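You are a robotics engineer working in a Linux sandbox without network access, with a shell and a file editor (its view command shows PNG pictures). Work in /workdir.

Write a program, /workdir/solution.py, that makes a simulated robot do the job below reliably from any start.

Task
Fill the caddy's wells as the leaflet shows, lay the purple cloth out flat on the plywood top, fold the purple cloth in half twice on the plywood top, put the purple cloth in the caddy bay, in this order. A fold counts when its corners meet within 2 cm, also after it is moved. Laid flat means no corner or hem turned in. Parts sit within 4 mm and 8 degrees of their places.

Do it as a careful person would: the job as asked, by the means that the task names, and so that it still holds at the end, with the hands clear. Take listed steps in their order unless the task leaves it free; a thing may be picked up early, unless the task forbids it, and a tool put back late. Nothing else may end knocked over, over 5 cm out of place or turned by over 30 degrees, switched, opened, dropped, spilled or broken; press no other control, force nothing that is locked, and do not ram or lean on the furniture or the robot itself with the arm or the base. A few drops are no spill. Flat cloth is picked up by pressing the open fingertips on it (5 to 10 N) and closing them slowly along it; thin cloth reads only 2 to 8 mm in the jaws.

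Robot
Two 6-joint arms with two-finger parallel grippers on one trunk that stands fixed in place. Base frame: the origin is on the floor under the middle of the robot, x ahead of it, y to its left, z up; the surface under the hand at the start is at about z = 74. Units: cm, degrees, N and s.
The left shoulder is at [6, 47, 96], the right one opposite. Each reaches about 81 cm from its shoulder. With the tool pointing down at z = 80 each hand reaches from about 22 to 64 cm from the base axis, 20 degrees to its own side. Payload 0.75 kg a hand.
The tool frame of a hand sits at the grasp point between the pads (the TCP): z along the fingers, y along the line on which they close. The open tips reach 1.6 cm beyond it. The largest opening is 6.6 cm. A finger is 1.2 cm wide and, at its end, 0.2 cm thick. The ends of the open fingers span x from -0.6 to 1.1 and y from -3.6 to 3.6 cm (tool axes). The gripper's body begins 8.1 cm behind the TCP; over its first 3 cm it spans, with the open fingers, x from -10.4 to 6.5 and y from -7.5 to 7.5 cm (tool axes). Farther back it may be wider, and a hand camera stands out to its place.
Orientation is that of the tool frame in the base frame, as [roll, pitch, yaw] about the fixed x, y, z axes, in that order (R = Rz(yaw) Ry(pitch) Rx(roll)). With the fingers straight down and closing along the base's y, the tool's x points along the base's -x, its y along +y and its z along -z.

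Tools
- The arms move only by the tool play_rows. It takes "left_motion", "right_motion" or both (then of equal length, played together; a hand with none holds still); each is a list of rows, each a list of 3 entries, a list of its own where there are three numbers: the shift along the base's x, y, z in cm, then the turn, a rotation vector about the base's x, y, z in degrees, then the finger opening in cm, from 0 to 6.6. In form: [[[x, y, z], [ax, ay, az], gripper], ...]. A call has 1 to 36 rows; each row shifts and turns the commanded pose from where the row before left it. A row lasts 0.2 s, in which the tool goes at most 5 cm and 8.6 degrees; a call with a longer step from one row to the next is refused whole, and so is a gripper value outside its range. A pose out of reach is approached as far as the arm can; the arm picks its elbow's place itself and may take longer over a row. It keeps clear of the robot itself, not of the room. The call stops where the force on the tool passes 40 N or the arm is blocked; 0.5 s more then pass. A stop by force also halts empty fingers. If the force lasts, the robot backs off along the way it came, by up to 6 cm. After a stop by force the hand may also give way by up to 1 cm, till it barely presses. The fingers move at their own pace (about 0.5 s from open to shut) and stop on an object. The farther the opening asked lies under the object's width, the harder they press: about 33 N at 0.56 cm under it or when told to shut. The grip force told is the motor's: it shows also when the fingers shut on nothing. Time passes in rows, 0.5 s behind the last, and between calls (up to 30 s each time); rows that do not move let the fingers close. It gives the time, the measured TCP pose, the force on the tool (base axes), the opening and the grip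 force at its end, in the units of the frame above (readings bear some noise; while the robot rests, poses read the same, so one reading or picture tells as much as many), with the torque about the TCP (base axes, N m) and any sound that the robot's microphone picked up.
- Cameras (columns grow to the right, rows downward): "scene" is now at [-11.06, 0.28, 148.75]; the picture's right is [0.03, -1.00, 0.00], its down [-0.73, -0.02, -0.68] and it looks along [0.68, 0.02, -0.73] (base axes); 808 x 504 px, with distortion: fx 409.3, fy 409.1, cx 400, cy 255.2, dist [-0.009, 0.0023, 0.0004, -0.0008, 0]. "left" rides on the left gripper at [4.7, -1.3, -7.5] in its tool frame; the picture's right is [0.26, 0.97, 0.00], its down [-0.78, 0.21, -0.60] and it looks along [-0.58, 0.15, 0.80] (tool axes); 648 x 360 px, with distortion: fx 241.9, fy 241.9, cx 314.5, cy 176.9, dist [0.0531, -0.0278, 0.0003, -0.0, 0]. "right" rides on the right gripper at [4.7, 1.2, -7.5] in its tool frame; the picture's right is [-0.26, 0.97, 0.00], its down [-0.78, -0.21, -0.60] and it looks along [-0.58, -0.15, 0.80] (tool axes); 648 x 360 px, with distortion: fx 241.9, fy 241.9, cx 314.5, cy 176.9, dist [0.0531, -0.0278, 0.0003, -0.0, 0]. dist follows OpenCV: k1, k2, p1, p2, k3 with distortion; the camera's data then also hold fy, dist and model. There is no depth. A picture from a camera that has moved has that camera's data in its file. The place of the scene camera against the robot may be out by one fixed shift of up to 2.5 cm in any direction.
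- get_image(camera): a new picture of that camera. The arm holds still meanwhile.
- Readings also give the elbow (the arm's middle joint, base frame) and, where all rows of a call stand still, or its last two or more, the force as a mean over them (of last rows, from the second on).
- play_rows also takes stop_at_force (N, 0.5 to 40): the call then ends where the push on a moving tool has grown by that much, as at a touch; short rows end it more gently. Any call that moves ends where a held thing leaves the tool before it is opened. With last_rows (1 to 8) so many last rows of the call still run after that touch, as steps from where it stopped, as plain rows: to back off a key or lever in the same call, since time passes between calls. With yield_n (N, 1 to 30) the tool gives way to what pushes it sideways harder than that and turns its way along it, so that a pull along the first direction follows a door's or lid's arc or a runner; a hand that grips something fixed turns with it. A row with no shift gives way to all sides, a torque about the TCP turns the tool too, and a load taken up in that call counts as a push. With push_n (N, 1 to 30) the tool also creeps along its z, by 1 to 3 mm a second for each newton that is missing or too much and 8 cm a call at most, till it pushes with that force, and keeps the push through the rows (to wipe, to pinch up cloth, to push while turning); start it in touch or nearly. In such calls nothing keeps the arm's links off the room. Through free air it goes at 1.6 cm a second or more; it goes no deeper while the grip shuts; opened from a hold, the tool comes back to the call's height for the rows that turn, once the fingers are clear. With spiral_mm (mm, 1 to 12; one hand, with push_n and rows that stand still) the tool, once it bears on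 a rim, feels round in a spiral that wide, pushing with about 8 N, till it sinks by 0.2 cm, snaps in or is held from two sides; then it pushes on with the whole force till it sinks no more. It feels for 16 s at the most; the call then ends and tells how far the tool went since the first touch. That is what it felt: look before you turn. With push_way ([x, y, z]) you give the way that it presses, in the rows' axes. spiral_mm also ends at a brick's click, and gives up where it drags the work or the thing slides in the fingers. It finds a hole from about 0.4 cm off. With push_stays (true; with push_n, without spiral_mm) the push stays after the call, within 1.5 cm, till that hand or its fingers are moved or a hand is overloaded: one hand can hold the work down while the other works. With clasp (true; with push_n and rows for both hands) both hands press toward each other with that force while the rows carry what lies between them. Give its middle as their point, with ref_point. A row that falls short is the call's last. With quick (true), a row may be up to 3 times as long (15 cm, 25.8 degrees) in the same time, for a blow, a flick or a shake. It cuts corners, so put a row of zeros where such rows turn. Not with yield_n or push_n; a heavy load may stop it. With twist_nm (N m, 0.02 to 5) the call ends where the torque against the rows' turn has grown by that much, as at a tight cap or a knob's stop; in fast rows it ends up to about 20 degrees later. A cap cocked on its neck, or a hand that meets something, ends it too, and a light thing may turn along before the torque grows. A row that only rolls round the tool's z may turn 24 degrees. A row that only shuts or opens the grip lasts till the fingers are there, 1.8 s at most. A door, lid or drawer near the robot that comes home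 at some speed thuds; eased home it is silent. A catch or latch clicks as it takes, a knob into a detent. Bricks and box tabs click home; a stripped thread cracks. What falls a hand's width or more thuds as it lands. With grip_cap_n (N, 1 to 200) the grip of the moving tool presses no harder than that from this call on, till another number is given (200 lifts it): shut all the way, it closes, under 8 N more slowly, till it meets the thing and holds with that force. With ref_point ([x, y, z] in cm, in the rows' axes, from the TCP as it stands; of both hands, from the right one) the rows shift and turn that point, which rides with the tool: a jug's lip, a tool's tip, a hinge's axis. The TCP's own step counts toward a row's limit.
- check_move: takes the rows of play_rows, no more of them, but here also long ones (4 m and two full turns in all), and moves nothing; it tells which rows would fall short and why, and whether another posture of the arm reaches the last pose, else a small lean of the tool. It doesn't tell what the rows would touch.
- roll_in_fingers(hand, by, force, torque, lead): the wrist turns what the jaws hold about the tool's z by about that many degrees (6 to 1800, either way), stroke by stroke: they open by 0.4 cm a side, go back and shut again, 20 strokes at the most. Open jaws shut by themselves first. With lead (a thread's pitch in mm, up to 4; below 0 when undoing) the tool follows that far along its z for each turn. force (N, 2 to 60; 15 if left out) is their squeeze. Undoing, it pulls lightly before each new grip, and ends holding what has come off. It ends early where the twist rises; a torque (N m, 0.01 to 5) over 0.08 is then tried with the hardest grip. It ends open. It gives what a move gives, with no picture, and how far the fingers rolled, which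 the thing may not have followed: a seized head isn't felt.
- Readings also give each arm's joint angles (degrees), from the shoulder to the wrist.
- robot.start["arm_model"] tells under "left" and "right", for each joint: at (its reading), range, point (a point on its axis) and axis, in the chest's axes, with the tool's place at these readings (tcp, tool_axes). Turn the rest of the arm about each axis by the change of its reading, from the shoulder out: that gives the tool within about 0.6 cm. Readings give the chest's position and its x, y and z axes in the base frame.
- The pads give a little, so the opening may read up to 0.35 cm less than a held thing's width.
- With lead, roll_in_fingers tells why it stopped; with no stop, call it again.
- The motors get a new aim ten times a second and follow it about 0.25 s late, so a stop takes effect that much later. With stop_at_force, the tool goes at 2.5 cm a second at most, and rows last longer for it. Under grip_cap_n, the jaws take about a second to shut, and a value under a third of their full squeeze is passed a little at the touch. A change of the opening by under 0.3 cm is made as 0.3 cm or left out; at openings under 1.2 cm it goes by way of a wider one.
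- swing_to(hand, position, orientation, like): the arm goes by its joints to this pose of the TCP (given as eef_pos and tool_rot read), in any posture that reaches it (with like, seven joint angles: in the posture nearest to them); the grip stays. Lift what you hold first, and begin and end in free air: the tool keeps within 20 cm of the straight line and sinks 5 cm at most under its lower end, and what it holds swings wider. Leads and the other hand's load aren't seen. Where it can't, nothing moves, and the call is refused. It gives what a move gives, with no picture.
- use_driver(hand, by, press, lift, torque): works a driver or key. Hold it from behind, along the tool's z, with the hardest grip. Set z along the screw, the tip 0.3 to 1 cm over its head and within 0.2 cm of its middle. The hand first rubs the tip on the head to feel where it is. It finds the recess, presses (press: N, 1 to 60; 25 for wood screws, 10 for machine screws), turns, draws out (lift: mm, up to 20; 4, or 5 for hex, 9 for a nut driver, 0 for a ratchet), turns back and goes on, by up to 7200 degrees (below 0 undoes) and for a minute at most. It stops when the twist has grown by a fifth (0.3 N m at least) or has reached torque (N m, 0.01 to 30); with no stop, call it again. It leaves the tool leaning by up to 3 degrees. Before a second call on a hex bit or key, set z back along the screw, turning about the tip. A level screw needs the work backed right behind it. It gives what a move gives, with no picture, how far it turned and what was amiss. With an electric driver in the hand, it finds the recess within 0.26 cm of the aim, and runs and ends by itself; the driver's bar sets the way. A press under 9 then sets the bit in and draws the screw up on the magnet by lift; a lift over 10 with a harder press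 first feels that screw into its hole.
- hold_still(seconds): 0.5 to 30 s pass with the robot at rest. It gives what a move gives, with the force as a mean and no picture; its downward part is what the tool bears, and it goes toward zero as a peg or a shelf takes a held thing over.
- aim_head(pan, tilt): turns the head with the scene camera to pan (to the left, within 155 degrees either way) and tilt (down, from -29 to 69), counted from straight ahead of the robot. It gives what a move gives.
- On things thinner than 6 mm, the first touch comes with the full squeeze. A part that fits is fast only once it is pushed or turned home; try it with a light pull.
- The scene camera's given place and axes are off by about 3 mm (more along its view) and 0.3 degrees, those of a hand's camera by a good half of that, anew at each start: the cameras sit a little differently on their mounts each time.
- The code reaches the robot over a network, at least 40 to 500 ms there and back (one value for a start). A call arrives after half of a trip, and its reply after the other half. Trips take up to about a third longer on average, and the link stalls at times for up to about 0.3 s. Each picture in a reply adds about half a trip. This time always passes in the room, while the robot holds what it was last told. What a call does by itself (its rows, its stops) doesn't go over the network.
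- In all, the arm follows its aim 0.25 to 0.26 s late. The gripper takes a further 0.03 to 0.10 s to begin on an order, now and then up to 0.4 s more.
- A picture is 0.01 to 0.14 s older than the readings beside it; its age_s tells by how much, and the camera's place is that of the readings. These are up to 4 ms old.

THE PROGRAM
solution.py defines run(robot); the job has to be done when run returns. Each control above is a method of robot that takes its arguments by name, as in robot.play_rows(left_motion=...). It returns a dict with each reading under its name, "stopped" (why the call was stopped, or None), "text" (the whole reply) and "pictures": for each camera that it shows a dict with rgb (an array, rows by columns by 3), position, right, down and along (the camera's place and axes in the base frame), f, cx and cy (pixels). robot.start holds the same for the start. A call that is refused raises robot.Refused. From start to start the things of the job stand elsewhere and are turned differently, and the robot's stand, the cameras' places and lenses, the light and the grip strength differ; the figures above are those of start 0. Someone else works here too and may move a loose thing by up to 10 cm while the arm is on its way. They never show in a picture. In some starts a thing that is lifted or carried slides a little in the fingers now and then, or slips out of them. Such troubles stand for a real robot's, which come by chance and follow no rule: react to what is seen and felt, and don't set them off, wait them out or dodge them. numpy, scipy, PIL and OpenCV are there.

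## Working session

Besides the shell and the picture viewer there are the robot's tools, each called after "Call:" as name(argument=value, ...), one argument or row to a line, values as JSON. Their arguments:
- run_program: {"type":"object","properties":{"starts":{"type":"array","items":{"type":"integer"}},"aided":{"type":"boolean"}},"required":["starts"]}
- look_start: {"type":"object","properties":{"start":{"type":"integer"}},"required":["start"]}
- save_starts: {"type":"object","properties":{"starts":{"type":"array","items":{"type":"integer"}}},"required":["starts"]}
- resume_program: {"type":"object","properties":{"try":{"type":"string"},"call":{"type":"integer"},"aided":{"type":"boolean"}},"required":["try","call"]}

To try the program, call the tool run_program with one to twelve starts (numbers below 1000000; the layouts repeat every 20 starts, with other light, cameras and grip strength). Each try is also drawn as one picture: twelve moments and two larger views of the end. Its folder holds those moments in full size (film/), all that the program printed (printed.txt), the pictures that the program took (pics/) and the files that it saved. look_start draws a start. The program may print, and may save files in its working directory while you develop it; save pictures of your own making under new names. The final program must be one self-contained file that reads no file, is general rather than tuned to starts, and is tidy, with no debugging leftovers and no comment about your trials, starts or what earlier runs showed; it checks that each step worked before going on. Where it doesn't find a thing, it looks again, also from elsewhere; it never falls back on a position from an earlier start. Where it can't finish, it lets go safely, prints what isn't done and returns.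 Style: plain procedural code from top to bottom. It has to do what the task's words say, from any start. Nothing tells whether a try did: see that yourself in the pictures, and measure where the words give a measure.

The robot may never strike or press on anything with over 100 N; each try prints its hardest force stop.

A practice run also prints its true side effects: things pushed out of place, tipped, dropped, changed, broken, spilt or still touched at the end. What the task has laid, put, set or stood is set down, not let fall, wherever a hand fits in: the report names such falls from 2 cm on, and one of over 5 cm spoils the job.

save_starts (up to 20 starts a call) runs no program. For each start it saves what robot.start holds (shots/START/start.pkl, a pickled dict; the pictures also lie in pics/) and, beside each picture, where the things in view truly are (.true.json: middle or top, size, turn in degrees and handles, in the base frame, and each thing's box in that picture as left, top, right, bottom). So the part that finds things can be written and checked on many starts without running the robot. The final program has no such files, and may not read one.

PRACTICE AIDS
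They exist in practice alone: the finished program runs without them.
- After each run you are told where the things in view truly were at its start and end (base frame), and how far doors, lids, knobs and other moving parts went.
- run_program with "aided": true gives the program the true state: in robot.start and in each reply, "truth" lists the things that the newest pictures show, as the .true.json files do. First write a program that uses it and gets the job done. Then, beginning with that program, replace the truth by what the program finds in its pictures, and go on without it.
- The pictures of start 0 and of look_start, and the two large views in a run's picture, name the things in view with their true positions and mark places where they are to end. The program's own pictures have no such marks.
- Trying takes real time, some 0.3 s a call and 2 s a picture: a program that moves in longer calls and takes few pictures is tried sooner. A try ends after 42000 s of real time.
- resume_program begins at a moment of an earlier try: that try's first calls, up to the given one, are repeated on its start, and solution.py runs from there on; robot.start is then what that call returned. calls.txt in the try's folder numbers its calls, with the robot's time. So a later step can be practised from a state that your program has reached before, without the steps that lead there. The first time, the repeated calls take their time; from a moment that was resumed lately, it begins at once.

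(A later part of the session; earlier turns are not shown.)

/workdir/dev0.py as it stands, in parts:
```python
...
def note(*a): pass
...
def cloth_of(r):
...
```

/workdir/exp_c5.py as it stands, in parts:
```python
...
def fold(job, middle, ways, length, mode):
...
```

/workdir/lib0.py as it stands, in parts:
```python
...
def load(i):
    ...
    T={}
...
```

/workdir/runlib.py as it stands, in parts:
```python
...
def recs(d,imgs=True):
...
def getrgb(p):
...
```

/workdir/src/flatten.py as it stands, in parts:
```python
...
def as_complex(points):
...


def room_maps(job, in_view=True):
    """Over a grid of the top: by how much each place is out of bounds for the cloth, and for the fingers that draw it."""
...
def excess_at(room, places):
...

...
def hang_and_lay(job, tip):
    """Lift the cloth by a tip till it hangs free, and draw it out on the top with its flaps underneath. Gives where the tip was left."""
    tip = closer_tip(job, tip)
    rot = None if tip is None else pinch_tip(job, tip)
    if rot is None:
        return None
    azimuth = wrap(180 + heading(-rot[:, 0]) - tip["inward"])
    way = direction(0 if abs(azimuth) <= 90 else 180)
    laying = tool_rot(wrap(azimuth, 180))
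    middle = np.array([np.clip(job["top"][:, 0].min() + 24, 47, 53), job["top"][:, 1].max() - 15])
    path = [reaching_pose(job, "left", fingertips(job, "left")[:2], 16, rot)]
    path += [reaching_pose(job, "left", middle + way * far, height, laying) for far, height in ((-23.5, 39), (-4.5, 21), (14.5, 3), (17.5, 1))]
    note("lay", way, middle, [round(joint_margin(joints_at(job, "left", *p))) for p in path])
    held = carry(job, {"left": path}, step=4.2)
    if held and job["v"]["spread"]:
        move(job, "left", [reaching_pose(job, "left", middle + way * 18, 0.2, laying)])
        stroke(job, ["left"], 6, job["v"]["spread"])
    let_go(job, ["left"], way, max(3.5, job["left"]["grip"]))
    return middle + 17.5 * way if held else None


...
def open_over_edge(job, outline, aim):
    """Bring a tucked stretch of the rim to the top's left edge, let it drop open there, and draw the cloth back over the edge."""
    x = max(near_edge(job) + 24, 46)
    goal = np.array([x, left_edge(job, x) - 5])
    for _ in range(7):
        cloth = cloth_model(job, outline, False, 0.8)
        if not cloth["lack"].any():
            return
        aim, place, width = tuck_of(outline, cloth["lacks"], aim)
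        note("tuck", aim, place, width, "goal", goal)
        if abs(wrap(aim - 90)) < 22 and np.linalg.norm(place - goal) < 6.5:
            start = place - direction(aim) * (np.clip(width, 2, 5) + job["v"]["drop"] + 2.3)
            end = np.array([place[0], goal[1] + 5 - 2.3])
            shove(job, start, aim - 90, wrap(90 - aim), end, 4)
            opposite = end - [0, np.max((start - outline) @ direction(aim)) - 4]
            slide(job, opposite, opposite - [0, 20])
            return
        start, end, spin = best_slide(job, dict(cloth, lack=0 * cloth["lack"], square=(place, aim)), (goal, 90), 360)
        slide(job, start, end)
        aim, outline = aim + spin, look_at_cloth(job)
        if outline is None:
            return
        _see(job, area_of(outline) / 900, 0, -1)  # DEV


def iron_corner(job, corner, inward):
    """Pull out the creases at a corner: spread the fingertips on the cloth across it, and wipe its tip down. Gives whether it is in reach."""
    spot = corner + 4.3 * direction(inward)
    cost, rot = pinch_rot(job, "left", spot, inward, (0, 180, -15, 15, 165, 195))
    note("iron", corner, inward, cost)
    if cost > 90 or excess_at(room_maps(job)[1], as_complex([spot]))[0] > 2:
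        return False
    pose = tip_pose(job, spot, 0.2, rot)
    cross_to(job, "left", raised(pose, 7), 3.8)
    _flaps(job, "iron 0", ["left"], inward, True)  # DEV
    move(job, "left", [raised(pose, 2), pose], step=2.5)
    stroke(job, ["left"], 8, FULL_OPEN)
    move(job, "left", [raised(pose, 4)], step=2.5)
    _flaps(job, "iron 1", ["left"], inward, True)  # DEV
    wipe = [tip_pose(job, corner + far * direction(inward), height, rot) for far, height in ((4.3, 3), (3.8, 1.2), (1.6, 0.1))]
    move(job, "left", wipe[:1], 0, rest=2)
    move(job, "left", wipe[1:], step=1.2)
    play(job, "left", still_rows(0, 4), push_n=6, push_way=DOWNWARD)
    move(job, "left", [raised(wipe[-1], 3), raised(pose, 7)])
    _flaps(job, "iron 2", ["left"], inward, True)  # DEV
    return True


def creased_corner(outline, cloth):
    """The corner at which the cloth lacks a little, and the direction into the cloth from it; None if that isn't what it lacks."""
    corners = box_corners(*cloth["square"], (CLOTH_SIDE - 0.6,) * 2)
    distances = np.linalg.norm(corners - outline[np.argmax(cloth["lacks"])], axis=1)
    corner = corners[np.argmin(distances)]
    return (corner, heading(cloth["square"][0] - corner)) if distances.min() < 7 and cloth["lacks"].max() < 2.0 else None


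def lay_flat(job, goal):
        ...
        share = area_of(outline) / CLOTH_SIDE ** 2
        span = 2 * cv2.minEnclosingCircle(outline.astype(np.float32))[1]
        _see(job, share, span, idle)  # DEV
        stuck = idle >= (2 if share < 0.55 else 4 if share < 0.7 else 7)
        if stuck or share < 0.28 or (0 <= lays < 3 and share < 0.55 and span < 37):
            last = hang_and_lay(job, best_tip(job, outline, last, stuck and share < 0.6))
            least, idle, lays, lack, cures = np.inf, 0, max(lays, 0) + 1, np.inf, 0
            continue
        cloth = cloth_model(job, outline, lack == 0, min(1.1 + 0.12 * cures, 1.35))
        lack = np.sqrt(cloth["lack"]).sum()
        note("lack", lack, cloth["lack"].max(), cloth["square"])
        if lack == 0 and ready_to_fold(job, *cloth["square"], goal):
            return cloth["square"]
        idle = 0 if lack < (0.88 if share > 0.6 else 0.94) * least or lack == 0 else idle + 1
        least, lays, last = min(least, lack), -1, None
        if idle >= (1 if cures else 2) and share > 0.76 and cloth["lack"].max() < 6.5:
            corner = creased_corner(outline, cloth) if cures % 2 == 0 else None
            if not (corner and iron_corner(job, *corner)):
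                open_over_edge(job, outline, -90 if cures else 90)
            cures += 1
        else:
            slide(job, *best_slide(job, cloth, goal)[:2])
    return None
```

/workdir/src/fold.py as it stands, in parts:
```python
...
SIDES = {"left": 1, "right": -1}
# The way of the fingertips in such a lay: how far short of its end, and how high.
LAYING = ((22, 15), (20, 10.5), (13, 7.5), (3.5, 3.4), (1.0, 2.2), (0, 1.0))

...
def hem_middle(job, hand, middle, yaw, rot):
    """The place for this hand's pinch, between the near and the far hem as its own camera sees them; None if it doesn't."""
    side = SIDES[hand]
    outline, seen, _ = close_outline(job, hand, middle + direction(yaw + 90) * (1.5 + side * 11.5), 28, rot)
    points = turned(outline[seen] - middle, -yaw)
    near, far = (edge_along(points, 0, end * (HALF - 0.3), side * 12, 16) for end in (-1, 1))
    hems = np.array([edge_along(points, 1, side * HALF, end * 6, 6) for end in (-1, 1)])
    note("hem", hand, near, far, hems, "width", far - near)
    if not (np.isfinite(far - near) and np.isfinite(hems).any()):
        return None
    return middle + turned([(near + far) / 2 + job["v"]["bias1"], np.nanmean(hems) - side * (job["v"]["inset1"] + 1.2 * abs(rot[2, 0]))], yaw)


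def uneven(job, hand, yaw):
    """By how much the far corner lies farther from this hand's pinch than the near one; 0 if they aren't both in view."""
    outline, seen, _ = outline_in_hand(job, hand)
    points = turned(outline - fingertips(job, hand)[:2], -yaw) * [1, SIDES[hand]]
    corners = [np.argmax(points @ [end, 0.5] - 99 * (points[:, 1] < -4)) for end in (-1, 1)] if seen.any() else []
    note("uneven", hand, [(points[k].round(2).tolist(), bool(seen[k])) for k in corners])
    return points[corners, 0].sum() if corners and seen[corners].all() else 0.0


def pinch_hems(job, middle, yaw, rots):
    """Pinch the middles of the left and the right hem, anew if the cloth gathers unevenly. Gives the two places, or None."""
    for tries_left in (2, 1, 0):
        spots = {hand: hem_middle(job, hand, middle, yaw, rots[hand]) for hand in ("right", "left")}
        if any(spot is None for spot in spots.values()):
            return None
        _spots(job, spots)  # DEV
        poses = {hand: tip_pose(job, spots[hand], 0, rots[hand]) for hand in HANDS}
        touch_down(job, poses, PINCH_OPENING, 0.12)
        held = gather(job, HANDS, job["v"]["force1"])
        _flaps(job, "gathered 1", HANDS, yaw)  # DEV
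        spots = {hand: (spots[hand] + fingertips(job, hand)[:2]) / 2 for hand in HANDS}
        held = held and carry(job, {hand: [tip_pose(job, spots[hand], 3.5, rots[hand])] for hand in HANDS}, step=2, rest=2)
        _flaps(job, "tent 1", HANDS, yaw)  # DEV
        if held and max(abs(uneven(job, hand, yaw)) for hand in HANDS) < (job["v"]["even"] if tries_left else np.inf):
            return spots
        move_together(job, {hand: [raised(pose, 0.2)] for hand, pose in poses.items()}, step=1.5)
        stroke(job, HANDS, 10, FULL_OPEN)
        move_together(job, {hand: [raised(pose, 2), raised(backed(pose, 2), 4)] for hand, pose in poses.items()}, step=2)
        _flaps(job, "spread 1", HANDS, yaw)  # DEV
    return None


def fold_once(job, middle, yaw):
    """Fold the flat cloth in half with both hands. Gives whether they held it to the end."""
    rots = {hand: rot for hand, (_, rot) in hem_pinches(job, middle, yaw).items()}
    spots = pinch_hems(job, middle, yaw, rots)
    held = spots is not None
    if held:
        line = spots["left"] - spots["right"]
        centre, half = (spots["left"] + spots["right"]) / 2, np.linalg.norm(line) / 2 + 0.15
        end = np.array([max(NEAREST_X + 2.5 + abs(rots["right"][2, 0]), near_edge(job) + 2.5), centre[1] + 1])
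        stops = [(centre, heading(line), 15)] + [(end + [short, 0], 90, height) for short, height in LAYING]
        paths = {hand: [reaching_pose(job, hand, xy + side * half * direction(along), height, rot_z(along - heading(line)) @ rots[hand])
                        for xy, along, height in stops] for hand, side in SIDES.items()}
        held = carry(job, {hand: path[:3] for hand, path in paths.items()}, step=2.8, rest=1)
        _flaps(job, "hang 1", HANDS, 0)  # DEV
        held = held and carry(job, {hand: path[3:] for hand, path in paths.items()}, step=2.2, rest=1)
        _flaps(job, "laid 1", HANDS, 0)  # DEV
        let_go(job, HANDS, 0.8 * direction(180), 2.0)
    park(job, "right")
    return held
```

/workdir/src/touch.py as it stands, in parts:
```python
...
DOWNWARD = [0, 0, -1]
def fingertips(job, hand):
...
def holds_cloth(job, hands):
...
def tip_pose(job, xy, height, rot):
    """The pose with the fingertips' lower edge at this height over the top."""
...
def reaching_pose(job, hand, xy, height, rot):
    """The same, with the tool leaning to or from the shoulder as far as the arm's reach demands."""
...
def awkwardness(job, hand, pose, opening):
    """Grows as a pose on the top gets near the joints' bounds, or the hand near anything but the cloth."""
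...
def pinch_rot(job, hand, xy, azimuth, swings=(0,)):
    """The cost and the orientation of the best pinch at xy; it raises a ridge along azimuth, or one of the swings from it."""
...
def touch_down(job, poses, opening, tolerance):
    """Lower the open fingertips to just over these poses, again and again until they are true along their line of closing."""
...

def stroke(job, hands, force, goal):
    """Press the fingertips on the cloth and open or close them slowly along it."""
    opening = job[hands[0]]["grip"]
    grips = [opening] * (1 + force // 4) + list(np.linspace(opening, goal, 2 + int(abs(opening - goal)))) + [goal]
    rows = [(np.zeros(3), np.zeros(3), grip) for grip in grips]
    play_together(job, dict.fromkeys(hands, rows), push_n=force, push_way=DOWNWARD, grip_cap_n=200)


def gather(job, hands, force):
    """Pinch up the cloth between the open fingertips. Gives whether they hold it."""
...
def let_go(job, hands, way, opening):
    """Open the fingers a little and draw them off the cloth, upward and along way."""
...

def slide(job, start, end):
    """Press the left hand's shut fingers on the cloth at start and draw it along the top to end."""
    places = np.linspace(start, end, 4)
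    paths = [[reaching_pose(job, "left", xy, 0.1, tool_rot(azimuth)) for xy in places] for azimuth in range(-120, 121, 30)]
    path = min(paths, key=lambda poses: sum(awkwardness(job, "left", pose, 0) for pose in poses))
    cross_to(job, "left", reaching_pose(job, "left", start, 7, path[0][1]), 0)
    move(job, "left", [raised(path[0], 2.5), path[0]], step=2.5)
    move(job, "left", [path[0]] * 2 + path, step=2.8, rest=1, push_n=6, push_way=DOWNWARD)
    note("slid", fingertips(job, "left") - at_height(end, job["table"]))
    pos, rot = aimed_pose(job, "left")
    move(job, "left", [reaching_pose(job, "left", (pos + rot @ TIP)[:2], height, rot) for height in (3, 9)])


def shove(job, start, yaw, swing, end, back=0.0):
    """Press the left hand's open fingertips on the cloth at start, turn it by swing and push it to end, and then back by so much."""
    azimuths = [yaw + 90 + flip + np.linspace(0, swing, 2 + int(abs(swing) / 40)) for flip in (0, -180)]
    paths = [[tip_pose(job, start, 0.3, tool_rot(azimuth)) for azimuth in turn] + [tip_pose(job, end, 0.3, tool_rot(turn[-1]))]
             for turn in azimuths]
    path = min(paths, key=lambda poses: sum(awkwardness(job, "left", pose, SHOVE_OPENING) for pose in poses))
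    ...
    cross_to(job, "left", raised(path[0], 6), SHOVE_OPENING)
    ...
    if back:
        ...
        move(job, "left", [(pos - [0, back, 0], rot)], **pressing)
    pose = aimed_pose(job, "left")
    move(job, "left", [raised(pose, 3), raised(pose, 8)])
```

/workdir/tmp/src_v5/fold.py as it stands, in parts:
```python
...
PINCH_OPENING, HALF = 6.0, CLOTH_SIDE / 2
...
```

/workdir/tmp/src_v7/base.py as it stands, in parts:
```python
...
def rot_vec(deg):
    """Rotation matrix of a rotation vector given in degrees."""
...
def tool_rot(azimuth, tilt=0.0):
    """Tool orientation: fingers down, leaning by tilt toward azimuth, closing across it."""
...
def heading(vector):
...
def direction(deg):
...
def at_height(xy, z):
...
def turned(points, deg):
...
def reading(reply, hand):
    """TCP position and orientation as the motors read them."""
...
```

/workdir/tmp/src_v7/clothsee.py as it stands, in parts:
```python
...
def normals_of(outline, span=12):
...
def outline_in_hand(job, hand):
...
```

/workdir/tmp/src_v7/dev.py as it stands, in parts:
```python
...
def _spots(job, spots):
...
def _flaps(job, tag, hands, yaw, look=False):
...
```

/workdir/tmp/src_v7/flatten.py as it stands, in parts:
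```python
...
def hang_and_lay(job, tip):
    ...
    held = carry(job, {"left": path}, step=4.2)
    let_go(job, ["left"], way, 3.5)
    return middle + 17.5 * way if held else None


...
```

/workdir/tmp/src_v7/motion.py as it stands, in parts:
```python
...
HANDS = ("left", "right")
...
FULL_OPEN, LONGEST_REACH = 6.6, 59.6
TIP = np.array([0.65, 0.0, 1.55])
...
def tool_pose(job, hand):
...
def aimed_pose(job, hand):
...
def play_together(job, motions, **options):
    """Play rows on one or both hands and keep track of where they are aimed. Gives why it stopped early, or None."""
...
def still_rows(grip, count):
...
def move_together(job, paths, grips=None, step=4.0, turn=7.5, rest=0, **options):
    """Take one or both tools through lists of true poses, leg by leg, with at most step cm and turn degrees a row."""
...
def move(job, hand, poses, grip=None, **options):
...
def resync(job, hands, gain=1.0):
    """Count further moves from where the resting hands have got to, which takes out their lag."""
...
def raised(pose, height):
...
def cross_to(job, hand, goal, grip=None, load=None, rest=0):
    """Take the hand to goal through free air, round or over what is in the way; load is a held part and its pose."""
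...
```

```bash
cd /workdir && cat src/room.py; for s in 0 1 4 6 8 10 12 15 16 17; do grep -E "\] (BAY|FOLD2|FOLD1)" runs/030_start$s/log.txt | cut -c1-220| sed "s/^/$s /"; done; python3 - <<'EOF'
import sys; sys.path.insert(0,'/workdir')
from dev0 import *
for s in (0,6,10,15,17):
    R=recs('/workdir/runs/030_start%d'%s,False)
    t=[cloth_of(r) for r in R if cloth_of(r)][-1];b=[x for r in R for x in r['reply'].get('truth',[]) if x['name']=='caddy bay'][-1]
    print(s,t['centre'],t['corners'],b['top'])
EOF
```

```text
# ------------------------------------------- the top and what stands on it

LEAFLET_HEIGHT, LEAFLET_LEAN = 26.0, 23.0
PLATFORM = ((-40.0, -80.0, 0.0), (20.0, 80.0, 83.0))


def beside_caddy(job):
    """Points of the top that lie to both sides of the caddy."""
    local = lattice(np.arange(-8, 17), np.r_[-28:-12, 13:29], [0])
    return job["caddy"]["pos"] + local @ rot_z(job["caddy"]["yaw"]).T


def largest_patch(mask):
    count, labels, stats, _ = cv2.connectedComponentsWithStats(mask.astype(np.uint8))
    return labels == 1 + np.argmax(stats[1:, cv2.CC_STAT_AREA]) if count > 1 else labels > 0


def caddy_mask(job, cam):
    mask = np.zeros(cam["rgb"].shape[:2], np.uint8)
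    corners = lattice([-1, 1], [-1, 1], [0, 1]) * [*CADDY_HALF, CADDY_HEIGHT]
    blot(mask, cam, job["caddy"]["pos"] + corners @ rot_z(job["caddy"]["yaw"]).T, 2)
    return mask > 0


def find_top(job, cam):
    """The corners of the visible top, anticlockwise, and the two ends of the leaflet's foot."""
    cell, first = 0.5, np.array([10.0, -90.0])
    classes = colour_classes(cam)
    classes[caddy_mask(job, cam)] = UNSEEN
    pixels = top_view(cam, classes, (first[0], 120), (first[1], 100), job["table"], cell)[2]
    classes = cv2.remap(classes, pixels, None, cv2.INTER_NEAREST, borderValue=UNSEEN)
    wood = cv2.morphologyEx((classes == WOOD).astype(np.uint8), cv2.MORPH_OPEN, np.ones((9, 9)))
    count, labels, stats, _ = cv2.connectedComponentsWithStats(wood)
    areas = stats[:, cv2.CC_STAT_AREA] * (np.arange(count) > 0)
    if areas.max() * cell ** 2 < 1000:
        return False
    hull = cv2.approxPolyDP(cv2.convexHull(np.argwhere((areas > 0.15 * areas.max())[labels]).astype(np.int32)), 2.0, True)[:, 0]
    job["top"] = first + cell * hull
    covered = cv2.fillConvexPoly(np.zeros_like(wood), hull[:, ::-1], 1) & (1 - wood) & ~np.isin(classes, (UNSEEN, PURPLE))
    sheet = largest_patch(cv2.morphologyEx(covered, cv2.MORPH_OPEN, np.ones((5, 23))))
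    columns = np.flatnonzero(sheet.any(0))
    rows = np.argmax(sheet[:, columns], 0)
    clear = (classes[rows - 2, columns] == WOOD) & np.isin(classes[rows + 2, columns], (GREY, PALE))
    job["leaflet"] = None
    if sheet.sum() * cell ** 2 > 200 and clear.sum() > 12:
        far = int(np.percentile(np.argwhere(sheet)[:, 0], 85))
        sides = [at_height(first + cell * np.array([far, column]), job["table"]) for column in np.flatnonzero(sheet[far])[[0, -1]]]
        job["leaflet"] = leaflet_foot(cam, first + cell * np.c_[rows, columns][clear], sides)
    return True


def leaflet_foot(cam, points, sides):
    """The ends of the leaflet's foot, from points on it and from where its two sides cover the top."""
    agreeing = [np.abs(turned(points - point, -yaw)[:, 0]) < 0.6 for point in points[::2] for yaw in range(-40, 41, 2)]
    points = points[max(agreeing, key=np.sum)]
    middle = at_height(points.mean(0), sides[0][2])
    along = unit([np.polyfit(points[:, 1], points[:, 0], 1)[0], 1, 0])
    normal = np.cross(along, UP) - UP * math.tan(math.radians(LEAFLET_LEAN))
    hits = [cam["pos"] + (side - cam["pos"]) * (normal @ (middle - cam["pos"])) / (normal @ (side - cam["pos"])) for side in sides]
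    return np.array([middle + along * (along @ (hit - middle)) for hit in hits])[:, :2]


def inside_top(job, points):
    """How far inside the top's edges the points lie."""
    sides = np.roll(job["top"], -1, 0) - job["top"]
    inward = turned(sides / np.linalg.norm(sides, axis=1, keepdims=True), 90)
    return np.min(points[..., :2] @ inward.T - np.sum(inward * job["top"], 1), axis=-1)


def near_edge(job):
    """The x of the top's near edge. The picture adds its front face to it, or hides it; but it lies before the caddy."""
    return min(job["top"][:, 0].min() + 2.5, job["caddy"]["pos"][0] - CADDY_HALF[0] - 3.5)


def left_edge(job, x):
    """The y of the top's left edge at x, as the head sees it."""
    ys = np.arange(job["caddy"]["pos"][1], job["top"][:, 1].max() + 1, 0.05)
    return ys[inside_top(job, np.c_[np.full(len(ys), x), ys]) > -0.3].max()


def leaflet_distance(job, points):
    """Distance to the leaflet, which leans back from its foot."""
    if job["leaflet"] is None:
        return np.full(points.shape[:-1], np.inf)
    right, left = job["leaflet"]
    local = (points - at_height(right, job["table"])) @ rot_z(heading(left - right) - 90)
    local[..., 0] -= np.clip(local[..., 2], 0, LEAFLET_HEIGHT) * math.tan(math.radians(LEAFLET_LEAN))
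    return box_distance(local, (0, -0.5, -5), (22, np.linalg.norm(left - right) + 0.5, LEAFLET_HEIGHT))


def caddy_local(job, points):
    return (points - job["caddy"]["pos"]) @ rot_z(job["caddy"]["yaw"])


def bay_distance(local):
    return box_distance(local, (WALL - CADDY_HALF[0], WALL - CADDY_HALF[1], BAY_FLOOR), (BAY_END, CADDY_HALF[1] - WALL, 50))


def caddy_distance(job, points):
    local = caddy_local(job, points)
    return np.maximum(box_distance(local, (-CADDY_HALF[0], -CADDY_HALF[1], -5), (*CADDY_HALF, CADDY_HEIGHT)),
                      -bay_distance(local))


def well_pose(job, name):
    return caddy_point(job["caddy"], *WELLS[name][0], BAY_FLOOR), rot_z(job["caddy"]["yaw"])


def part_poses(job, without=None):
    """Where each part that is known stands or lies."""
    poses = job["loose"] | {name: well_pose(job, name) for name in job["seated"]}
    return {name: pose for name, pose in poses.items() if name != without}


def part_distance(name, pos, rot, points):
    local = (points - pos) @ rot
    return np.min([piece_distance(piece, local) for piece in PARTS[name]], 0)


def clearance(job, points, without=None):
    """The distance from each point to the nearest thing, the top and the caddy left out."""
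    points = np.asarray(points, np.float32)
    least = np.minimum(leaflet_distance(job, points) - 0.7, box_distance(points, *PLATFORM) - 0.5)
    for name, (pos, rot) in part_poses(job, without).items():
        middle = pos + rot[:, 2] * PARTS[name][-1][2] / 2
        near = np.sum((points - middle.astype(np.float32)) ** 2, -1) < 10.0 ** 2
        least[near] = np.minimum(least[near], part_distance(name, pos, rot, points[near]))
    return np.minimum(least, 4.0)


def ground_clearance(job, points):
    return np.minimum(points[..., 2] - job["table"], caddy_distance(job, points))


# A finger at several depths along the tool's z: the span of its x, and its thickness.
FINGER_SECTIONS = [(1.6, 0.1, 1.1, 0.25), (0.6, -0.3, 1.3, 0.55), (-0.5, -0.6, 1.5, 0.9), (-1.7, -0.6, 1.8, 1.3),
                   (-3.0, -0.6, 2.1, 1.75), (-4.5, -0.6, 2.7, 2.3), (-6.3, -1.2, 2.9, 2.7)]
BODY_POINTS = np.vstack([
    lattice([-3, 0, 3], np.linspace(-7.5, 7.5, 9), [-8.1]), lattice([-3, 3], [-7.5, -4, 4, 7.5], [-11]),
    lattice([-3.5, 3.5], [-3.5, 0, 3.5], [-15, -20]),
    *[lattice([x], [-2.6, 0, 2.6], [z]) for x, z in ((3.7, -7.6), (5.6, -6.4), (6.6, -8.3), (6.0, -10.5))],
    *[lattice([x], [-2.8, 0, 2.8], [z]) for x, z in ((-5.5, -9), (-8, -8.5), (-10.4, -9.3), (-13, -11), (-16, -12.5), (-16, -15))]])


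@functools.lru_cache(maxsize=64)
def hand_points(opening):
    """Points on the hand's surface, in the tool's axes."""
    finger = np.vstack([lattice(np.linspace(low, high, 3), [opening / 2, opening / 2 + thickness], [z])
                        for z, low, high, thickness in FINGER_SECTIONS])
    return np.vstack([finger, finger * [1, -1, 1], BODY_POINTS])
0 [75 177 859] FOLD1 True (array([36.38305278, 20.43741934]), -1.1951370239257812, array([15.16799049, 30.39584087]))
0 [108 239 1150] FOLD2 (array([36.13797155, 45.70171418]), np.float64(-2.27022148472901), array([15.3014027 , 15.46360389]))
0 [159 337 1815] BAY True (array([35.08074991, -9.6780931 ]), np.float64(-1.8034567719514352), array([15.45498063, 16.16074338])) [35.03, -9.09]
1 [210 493 2353] FOLD1 True (array([38.84083185, 20.89477173]), -2.0814285278320312, array([14.79969075, 29.62677864]))
1 [236 537 2521] FOLD2 (array([40.92883955, 44.42230577]), np.float64(-0.03507456521337782), array([15.15453296, 14.92687282]))
1 [280 616 3244] BAY True (array([43.9506373 , -9.99033817]), np.float64(-1.5873016995837996), array([15.86397497, 16.03976776])) [44.4, -9.35]
4 [159 396 1828] FOLD1 True (array([36.25184188, 25.13568813]), -1.855010986328125, array([14.90281171, 31.68612227]))
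4 [191 461 2117] FOLD2 (array([36.26802781, 47.92165212]), np.float64(-5.602175856946014), array([14.47416537, 18.31633857]))
4 [235 565 2836] BAY False None [39.46, -5.6]
6 [92 224 1141] FOLD1 True (array([36.01417679, 12.78936263]), 2.5417582988739014, array([15.20106038, 29.90562054]))
6 [119 271 1394] FOLD2 (array([35.59275311, 34.91987429]), np.float64(-3.477121411564888), array([15.34285751, 15.34085227]))
6 [170 363 2003] BAY True (array([ 38.70777414, -17.61685092]), np.float64(-5.741446915351328), array([15.70815137, 14.43663004])) [39.06, -19.21]
8 [98 264 1260] FOLD1 True (array([35.92161727, 25.05572837]), 0.4904341399669647, array([15.3128264 , 31.09251939]))
8 [124 316 1512] FOLD2 (array([36.02250109, 47.96192933]), np.float64(-2.5578888592655646), array([15.32277886, 15.34721806]))
8 [169 412 2119] BAY True (array([38.4930236 , -5.44676155]), np.float64(-1.4155092235690798), array([16.36239766, 16.73973775])) [38.71, -5.2]
10 [142 336 1536] FOLD1 True (array([34.95461542, 18.06768181]), 0.9597529172897339, array([14.21527762, 30.16890605]))
10 [168 383 1783] FOLD2 (array([35.82230756, 43.55363717]), np.float64(-1.7942995081927964), array([14.04503195, 15.4668863 ]))
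10 [219 481 2350] BAY True (array([ 39.03217165, -11.61859486]), np.float64(-4.330205292076916), array([14.55270098, 16.15100466])) [39.56, -11.14]
12 [107 241 1150] FOLD1 True (array([36.48677097, 14.64210287]), 0.022439448162913322, array([15.96981404, 30.24807982]))
12 [133 286 1352] FOLD2 (array([36.61142536, 39.90216586]), np.float64(-2.7160876664632743), array([15.56520851, 15.3075522 ]))
12 [177 366 1886] BAY True (array([ 38.89151323, -15.25463939]), np.float64(-7.400339206845876), array([16.5459669 , 17.17416958])) [38.9, -13.98]
15 [97 230 1189] FOLD1 True (array([36.79813452, 16.89771561]), 1.1489150524139404, array([15.20046829, 30.64372676]))
15 [130 290 1477] FOLD2 (array([37.09257231, 40.90077115]), np.float64(-0.6051176363855335), array([15.81946566, 15.57156812]))
15 [174 371 2012] BAY True (array([ 28.90860543, -14.03214953]), np.float64(-1.2195601440203208), array([15.589154  , 16.15218868])) [29.34, -13.45]
16 [157 412 1931] FOLD1 True (array([35.55798848, 24.04876271]), -0.0419464111328125, array([15.06127789, 30.41704583]))
16 [184 466 2175] FOLD2 (array([35.74418045, 48.87025757]), np.float64(-1.6696439825836042), array([15.61611297, 15.30383661]))
16 [229 559 2739] BAY True (array([34.00648583, -4.87925408]), np.float64(1.1932626703987121), array([15.69576981, 16.23799496])) [34.25, -4.96]
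17 [101 244 1193] FOLD1 True (array([37.56827258, 19.45232735]), -0.6680908203125, array([14.26234456, 29.95246973]))
17 [127 293 1438] FOLD2 (array([39.76911432, 43.89337366]), np.float64(-4.4266611809532534), array([14.08266308, 15.10079062]))
17 [171 379 2051] BAY True (array([ 43.73305717, -11.19574725]), np.float64(-6.709360226902807), array([14.4487769, 16.6944279])) [44.38, -10.34]
0 [34.4, -10.0, 75.0] [[40.2, -2.4, 74.6], [28.3, -2.0, 74.5], [27.4, -17.2, 75.6], [41.9, -17.0, 74.4]] [34.6, -10.0, 74.4]
6 [38.8, -16.8, 75.2] [[46.1, -11.4, 74.5], [32.3, -10.1, 76.2], [31.0, -23.3, 75.0], [45.8, -24.9, 74.7]] [39.6, -20.0, 74.4]
10 [39.3, -9.8, 75.0] [[45.3, -3.3, 76.2], [33.3, -1.7, 74.7], [32.1, -16.9, 74.6], [45.3, -17.6, 74.9]] [39.6, -10.0, 74.4]
15 [29.2, -14.9, 74.8] [[36.9, -7.8, 74.5], [22.3, -7.2, 74.6], [21.7, -21.8, 75.2], [36.6, -22.4, 74.5]] [29.6, -15.0, 74.4]
17 [44.2, -10.0, 75.0] [[51.4, -3.8, 75.4], [38.6, -1.5, 74.8], [36.4, -16.0, 74.6], [49.8, -17.7, 74.5]] [44.6, -10.0, 74.4]
```

```bash
cd /workdir && cat > t58.py <<'EOF'
from dev0 import *
import re,glob
rows=[]
for d in sorted(glob.glob('runs/030_start*'))+sorted(glob.glob('runs/026_start*')):
    R=recs(d,False)
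    last=None
    for i,r in enumerate(R[:-4]):
        a=r['args']
        if a.get('push_n')==6 and 'left_motion' in a and all(x[2]==0 for x in a['left_motion']) and np.abs([x[0] for x in a['left_motion']]).sum()>4:
            t0,t1=cloth_of(R[i-1]) or last,[cloth_of(x) for x in R[i+2:i+6] if cloth_of(x)]
            if not t0 or not t1: continue
            c0,c1=np.array(t0['own_corners']),np.array(t1[-1]['own_corners'])
            p=reading(R[i-1]['reply'],'left')[0];dd=np.linalg.norm(c0[:,:2]-p[:2],axis=1);k=np.argmin(dd)
            if t0['lies_open']>0.85: rows.append((round(dd[k],1),round(c0[k,2]-74.1,1),round(c1[k,2]-74.1,1),d[5:],i))
        last=cloth_of(r) or last
for r in sorted(rows):
    if r[0]<7: print(r)
print(len(rows))
EOF
python3 t58.py
```

```text
(np.float64(1.6), np.float64(0.0), np.float64(0.0), '030_start1', 137)
(np.float64(1.8), np.float64(-0.1), np.float64(0.0), '026_start19', 99)
(np.float64(1.9), np.float64(0.0), np.float64(0.0), '030_start10', 98)
(np.float64(2.0), np.float64(1.5), np.float64(1.5), '030_start2', 113)
(np.float64(2.2), np.float64(0.0), np.float64(0.0), '030_start1', 187)
(np.float64(2.6), np.float64(0.0), np.float64(0.0), '030_start2', 107)
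(np.float64(2.6), np.float64(0.6), np.float64(0.6), '026_start14', 114)
(np.float64(2.8), np.float64(0.0), np.float64(0.0), '026_start9', 90)
(np.float64(2.8), np.float64(0.0), np.float64(0.0), '030_start4', 114)
(np.float64(2.8), np.float64(1.6), np.float64(1.6), '030_start2', 189)
(np.float64(3.0), np.float64(0.1), np.float64(0.0), '030_start1', 125)
(np.float64(3.0), np.float64(1.5), np.float64(1.5), '030_start2', 101)
(np.float64(3.2), np.float64(0.7), np.float64(0.7), '030_start16', 131)
(np.float64(3.4), np.float64(0.5), np.float64(0.7), '026_start14', 120)
(np.float64(3.4), np.float64(0.6), np.float64(0.5), '026_start14', 108)
(np.float64(3.5), np.float64(0.0), np.float64(0.0), '026_start13', 60)
(np.float64(3.6), np.float64(0.0), np.float64(0.0), '030_start1', 143)
(np.float64(3.7), np.float64(0.0), np.float64(0.0), '030_start2', 127)
(np.float64(3.7), np.float64(0.1), np.float64(0.2), '030_start10', 104)
(np.float64(3.7), np.float64(1.6), np.float64(1.6), '030_start2', 225)
(np.float64(4.0), np.float64(0.0), np.float64(0.0), '026_start13', 66)
(np.float64(4.0), np.float64(0.0), np.float64(0.0), '026_start9', 96)
(np.float64(4.0), np.float64(0.0), np.float64(0.0), '030_start10', 92)
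(np.float64(4.1), np.float64(0.0), np.float64(0.0), '030_start1', 169)
(np.float64(4.2), np.float64(0.0), np.float64(0.0), '030_start0', 54)
(np.float64(4.3), np.float64(0.0), np.float64(0.0), '030_start1', 131)
(np.float64(4.4), np.float64(0.0), np.float64(0.0), '030_start16', 93)
(np.float64(4.4), np.float64(0.0), np.float64(0.0), '030_start16', 99)
(np.float64(4.8), np.float64(0.1), np.float64(0.1), '030_start1', 149)
(np.float64(4.9), np.float64(1.5), np.float64(1.5), '030_start2', 133)
(np.float64(5.0), np.float64(0.0), np.float64(0.0), '030_start2', 203)
(np.float64(5.1), np.float64(0.0), np.float64(0.0), '030_start2', 147)
(np.float64(5.2), np.float64(0.0), np.float64(0.0), '030_start2', 167)
(np.float64(5.3), np.float64(1.5), np.float64(1.6), '030_start2', 153)
(np.float64(5.4), np.float64(0.0), np.float64(0.0), '026_start9', 84)
(np.float64(5.6), np.float64(0.0), np.float64(0.0), '030_start12', 78)
(np.float64(6.0), np.float64(0.2), np.float64(0.3), '030_start4', 84)
(np.float64(6.1), np.float64(0.0), np.float64(0.0), '030_start16', 125)
(np.float64(6.2), np.float64(0.2), np.float64(0.2), '030_start10', 118)
(np.float64(6.4), np.float64(0.0), np.float64(0.0), '026_start19', 111)
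(np.float64(6.4), np.float64(0.0), np.float64(0.0), '026_start7', 116)
(np.float64(6.5), np.float64(0.0), np.float64(0.0), '026_start0', 108)
(np.float64(6.6), np.float64(0.0), np.float64(0.0), '030_start8', 63)
(np.float64(6.6), np.float64(0.2), np.float64(0.1), '030_start10', 112)
(np.float64(6.8), np.float64(0.0), np.float64(0.0), '030_start4', 138)
(np.float64(6.9), np.float64(0.0), np.float64(0.0), '030_start12', 72)
84
```

```bash
cd /workdir && cp -r src tmp/src_v8 && python3 - <<'EOF'
import re
def sub(f,a,b,n=1):
    s=open(f).read();assert s.count(a)>=1,(f,a);open(f,'w').write(s.replace(a,b) if n==0 else s.replace(a,b,n))
f='src/touch.py'
sub(f,'''def stroke(job, hands, force, goal):
    """Press the fingertips on the cloth and open or close them slowly along it."""
    opening = job[hands[0]]["grip"]
    grips = [opening] * (1 + force // 4) + list(np.linspace(opening, goal, 2 + int(abs(opening - goal)))) + [goal]
    rows = [(np.zeros(3), np.zeros(3), grip) for grip in grips]
    play_together(job, dict.fromkeys(hands, rows), push_n=force, push_way=DOWNWARD, grip_cap_n=200)
''','''def stroke(job, hands, force, goal, drift=(0, 0)):
    """Press the fingertips on the cloth and open or close them slowly along it, while the hand goes on by drift."""
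    opening = job[hands[0]]["grip"]
    grips = np.linspace(opening, goal, 2 + int(abs(opening - goal)))[1:]
    rows = [(at_height(drift, 0) / len(grips), np.zeros(3), grip) for grip in grips]
    play_together(job, dict.fromkeys(hands, still_rows(opening, 1 + force // 2) + rows + still_rows(goal, 1)),
                  push_n=force, push_way=DOWNWARD, grip_cap_n=200)


def lift_off(job, poses):
    """A press leaves the hands told to be deeper than they are: raise them to these poses till that has run out."""
    for _ in range(4):
        move_together(job, {hand: [pose] for hand, pose in poses.items()}, step=2.5, rest=2)
        low = max(pose[0][2] - tool_pose(job, hand)[0][2] for hand, pose in poses.items())
        note("lifted", [(tool_pose(job, hand)[0] - pose[0]).round(1).tolist() for hand, pose in poses.items()])
        resync(job, poses)
        if low < 0.7:
            break
''')
sub(f,'''def slide(job, start, end):
    """Press the left hand's shut fingers on the cloth at start and draw it along the top to end."""
    places = np.linspace(start, end, 4)
    paths = [[reaching_pose(job, "left", xy, 0.1, tool_rot(azimuth)) for xy in places] for azimuth in range(-120, 121, 30)]
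    path = min(paths, key=lambda poses: sum(awkwardness(job, "left", pose, 0) for pose in poses))
    cross_to(job, "left", reaching_pose(job, "left", start, 7, path[0][1]), 0)
    move(job, "left", [raised(path[0], 2.5), path[0]], step=2.5)
    move(job, "left", [path[0]] * 2 + path, step=2.8, rest=1, push_n=6, push_way=DOWNWARD)
    note("slid", fingertips(job, "left") - at_height(end, job["table"]))
    pos, rot = aimed_pose(job, "left")
    move(job, "left", [reaching_pose(job, "left", (pos + rot @ TIP)[:2], height, rot) for height in (3, 9)])
''','''def slide(job, start, end, hand="left", height=0.1):
    """Press a hand's shut fingers on the cloth at start, where it is this high, and draw it along to end."""
    places = np.linspace(start, end, 4)
    paths = [[reaching_pose(job, hand, xy, height, tool_rot(azimuth)) for xy in places] for azimuth in range(-120, 121, 30)]
    path = min(paths, key=lambda poses: sum(awkwardness(job, hand, pose, 0) for pose in poses))
    cross_to(job, hand, reaching_pose(job, hand, start, height + 7, path[0][1]), 0)
    move(job, hand, [raised(path[0], 2.5), path[0]], step=2.5)
    move(job, hand, [path[0]] * 2 + path, step=2.8, rest=1, push_n=6, push_way=DOWNWARD)
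    note("slid", fingertips(job, hand) - at_height(end, job["table"]))
    pos, rot = aimed_pose(job, hand)
    move(job, hand, [reaching_pose(job, hand, (pos + rot @ TIP)[:2], height + higher, rot) for higher in (3, 9)])
''')
sub(f,'''    pose = aimed_pose(job, "left")
    move(job, "left", [raised(pose, 3), raised(pose, 8)])
''','''    pose = aimed_pose(job, "left")
    move(job, "left", [raised(pose, 3), raised(pose, 9)], rest=2)
    resync(job, ["left"])
''')
f='src/flatten.py'
sub(f,'''    if held and job["v"]["spread"]:
        move(job, "left", [reaching_pose(job, "left", middle + way * 18, 0.2, laying)])
        stroke(job, ["left"], 6, job["v"]["spread"])
    let_go(job, ["left"], way, max(3.5, job["left"]["grip"]))
''','''    let_go(job, ["left"], way, 3.5)
''')
sub(f,'(np.clip(width, 2, 5) + job["v"]["drop"] + 2.3)','(np.clip(width, 2, 5) + 6.1)')
s=open(f).read()
a=s.index('def iron_corner');b=s.index('def creased_corner')
s=s[:a]+'''def comb_corner(job, corner, inward):
    """Hold the cloth down with one fingertip inside a curled corner, and sweep the other out over it. Gives whether it is in reach."""
    spot = corner + 5.0 * direction(inward)
    cost, rot = pinch_rot(job, "left", spot, inward + 90, (0, 180))
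    note("comb", corner, inward, cost)
    if cost > 90 or excess_at(room_maps(job)[1], as_complex([spot]))[0] > 2:
        return False
    pose = tip_pose(job, spot, 0.2, rot_vec(job["v"]["comb"] * at_height(direction(inward + 90), 0)) @ rot)
    cross_to(job, "left", raised(pose, 7), 0)
    _flaps(job, "comb 0", ["left"], inward, True)  # DEV
    move(job, "left", [raised(pose, 2), pose], step=2.5)
    stroke(job, ["left"], 6, FULL_OPEN, -FULL_OPEN / 2 * direction(inward))
    _flaps(job, "comb 1", ["left"], inward, True)  # DEV
    pose = aimed_pose(job, "left")
    move(job, "left", [raised(pose, 3), raised(pose, 8)])
    _flaps(job, "comb 2", ["left"], inward, True)  # DEV
    return True


'''+s[b:]
open(f,'w').write(s)
sub(f,'cloth["lacks"].max() < 2.0 else','cloth["lacks"].max() < 3.0 else')
sub(f,'iron_corner(job, *corner)','comb_corner(job, *corner)')
sub(f,'min(1.1 + 0.12 * cures, 1.35))','1.6 if lack == 0 else min(1.1 + 0.12 * cures, 1.35))')
EOF
grep -n "rot_vec" src/base.py | head -3; python3 - <<'EOF'
import sys; sys.path.insert(0,'/workdir')
from dev0 import *
inward=30
R=rot_vec(4*at_height(direction(inward+90),0))
print('inner finger dz', (R@at_height(direction(inward)*3,0))[2])
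EOF
```

```text
32:def rot_vec(deg):
172:    return pos + rot @ (mount[0] + errors[14:17]), mount[1] @ (rot @ rot_vec(errors[17:20])).T
inner finger dz -0.20926942123237588
```

```bash
cd /workdir && python3 - <<'EOF'
f='src/fold.py'
s=open(f).read()
s=s.replace('LAYING = ((22, 15), (20, 10.5), (13, 7.5), (3.5, 3.4), (1.0, 2.2), (0, 1.0))',
'''LAYING = ((22, 15.8), (21, 13), (14, 10.2), (7, 6.2), (3.2, 3.4), (1.0, 2.2), (0, 0.8))
# A pressing hand tips forward, and its far finger may slip: the pinch is set so much beyond the middle.
PINCH_LEAD = {"left": 0.55, "right": 0.1}''')
s=s.replace('(near + far) / 2 + job["v"]["bias1"], np.nanmean(hems) - side * (job["v"]["inset1"] + 1.2 * abs(rot[2, 0]))','(near + far) / 2 + PINCH_LEAD[hand], np.nanmean(hems) - side * (1.2 + 1.2 * abs(rot[2, 0]))')
a=s.index('def uneven');b=s.index('def fold_once')
s=s[:a]+'''def uneven(job, hand, yaw):
    """By how much the upper layer would come out longer than the lower at this hand's pinch; 0 if a hem is out of view."""
    outline, seen, _ = outline_in_hand(job, hand)
    points = turned(outline - fingertips(job, hand)[:2], -yaw) * [1, SIDES[hand]]
    facing = turned(normals_of(outline, 3), -yaw)[:, 0]
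    hems = [points[seen & (points[:, 0] * end > 7) & (facing * end > 0.8) & (points[:, 1] > -5)] for end in (-1, 1)]
    if min(len(hem) for hem in hems) < 4:
        note("uneven", hand, "unseen", [len(hem) for hem in hems])
        return 0.0
    reaches = [np.median(hem[np.argsort(-hem[:, 1])[:8]], 0) for hem in hems]
    note("uneven", hand, reaches[0][0] + reaches[1][0] + 0.9, *reaches)
    return reaches[0][0] + reaches[1][0] + 0.9


def pinch_hems(job, middle, yaw, rots):
    """Pinch the middles of the left and the right hem, anew if the cloth gathers unevenly. Gives the two places, or None."""
    for limit in (1.4, 1.7, 2.5):
        spots = {hand: hem_middle(job, hand, middle, yaw, rots[hand]) for hand in ("right", "left")}
        if any(spot is None for spot in spots.values()):
            return None
        _spots(job, spots)  # DEV
        touch_down(job, {hand: tip_pose(job, spots[hand], 0, rots[hand]) for hand in HANDS}, PINCH_OPENING, 0.12)
        gather(job, HANDS, 16)
        _flaps(job, "gathered 1", HANDS, yaw)  # DEV
        spots = {hand: (spots[hand] + fingertips(job, hand)[:2]) / 2 for hand in HANDS}
        poses = {hand: tip_pose(job, spots[hand], 0.2, rots[hand]) for hand in HANDS}
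        lift_off(job, {hand: raised(pose, 3) for hand, pose in poses.items()})
        _flaps(job, "tent 1", HANDS, yaw)  # DEV
        if holds_cloth(job, HANDS) and max(abs(uneven(job, hand, yaw)) for hand in HANDS) < limit:
            return spots
        move_together(job, {hand: [pose] for hand, pose in poses.items()}, step=1.5)
        stroke(job, HANDS, 8, FULL_OPEN)
        lift_off(job, {hand: raised(pose, 5) for hand, pose in poses.items()})
        _flaps(job, "spread 1", HANDS, yaw)  # DEV
    return None


'''+s[b:]
s=s.replace('stops = [(centre, heading(line), 15)]','stops = [(centre, heading(line), LAYING[0][1])]')
open(f,'w').write(s)
EOF
cat > t52.py <<'EOF'
from dev0 import *
import re
T=pickle.load(open('tmp/tents.pkl','rb'))
final={0:(2.0,-.4),1:(-.6,7.7),4:(-.1,4.5),6:(.4,-.9),8:(.5,.1),10:(.4,.4),12:(3.8,.4),15:(1.9,.2),16:(1.9,6.4),17:(.4,.1)}
cases={0:(67,68),1:(202,203),4:(151,152),6:(84,85),8:(90,91),10:(134,135),12:(99,100),15:(89,90),16:(149,150),17:(93,94)}
import dev0
dev0.note=lambda *a: print('    ',*a,end='')
for hi,hand in enumerate(HANDS):
  for s,(job,cams,c) in T.items():
        d='runs/030_start%d'%s;R=recs(d,False);L=open(d+'/log.txt').read()
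        yaw=float(re.search(r'FLAT \(array\(\[(.*?),(.*?)\]\), np.float64\((.*?)\)',L)[3])
        class Rb:
            def get_image(self,camera):
                r=R[cases[s][hi]]['reply'];getrgb(r['pictures'][camera]);return r
        job['robot']=Rb();tip=fingertips(job,hand)
        C=turned(c[:,:2]-tip[:2],-yaw);C=C[np.argsort(np.linalg.norm(C,axis=1))[:2]]
        u=uneven(job,hand,yaw)
        print(' ',s,'meas %.1f true %.1f'%(u,C[:,0].sum()+.9),'final',final[s][hi])
EOF
python3 t52.py
```

```text
     uneven left 1.9331169193812108 [-12.03   0.41] [13.07  0.35]  0 meas 1.9 true 2.1 final 2.0
     uneven left 1.308713989245868 [-11.92   0.42] [12.32  0.51]  1 meas 1.3 true 0.3 final -0.6
     uneven left -0.7800422900610545 [-12.93  -1.35] [11.25  1.01]  4 meas -0.8 true -0.8 final -0.1
     uneven left 0.5307904971770686 [-11.94   0.97] [11.57  1.39]  6 meas 0.5 true 0.2 final 0.4
     uneven left 0.8964129983291503 [-11.48   1.32] [11.48  1.11]  8 meas 0.9 true 0.8 final 0.5
     uneven left 1.1312139379161876 [-11.18   1.19] [11.41  0.28]  10 meas 1.1 true 0.4 final 0.4
     uneven left 1.0066456116344624 [-12.92  -0.54] [13.03  0.24]  12 meas 1.0 true 2.6 final 3.8
     uneven left 1.3516626434254895 [-12.24   0.55] [12.7  0.9]  15 meas 1.4 true 1.8 final 1.9
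     uneven left 2.170083078902685 [-11.83   0.87] [13.1   0.18]  16 meas 2.2 true 2.4 final 1.9
     uneven left 1.236881315344751 [-11.31   0.82] [11.64  0.32]  17 meas 1.2 true 2.3 final 0.4
     uneven right 0.7446629765869496 [-13.09  -2.02] [12.94  0.88]  0 meas 0.7 true -0.1 final -0.4
     uneven right 3.4857322541825737 [-12.04  -0.85] [14.63 -0.08]  1 meas 3.5 true 2.0 final 7.7
     uneven right unseen [0, 8]  4 meas 0.0 true 1.4 final 4.5
     uneven right -0.5059444317705996 [-13.72  -3.39] [12.32 -0.48]  6 meas -0.5 true -1.6 final -0.9
     uneven right -0.1372478291790088 [-13.51  -4.42] [12.47  0.97]  8 meas -0.1 true -0.3 final 0.1
     uneven right 0.7044818639823301 [-11.83  -0.38] [11.63  1.86]  10 meas 0.7 true 0.7 final 0.4
     uneven right -0.5784366137251385 [-13.25  -2.44] [11.77  0.05]  12 meas -0.6 true -0.7 final 0.4
     uneven right 0.3550092046081904 [-13.48  -3.04] [12.93 -0.07]  15 meas 0.4 true 0.7 final 0.2
     uneven right 1.7168485463467653 [-12.35  -1.51] [13.16  0.04]  16 meas 1.7 true 0.6 final 6.4
     uneven right 0.4173374339487218 [-11.76  -3.24] [11.27  2.16]  17 meas 0.4 true 0.4 final 0.1
```

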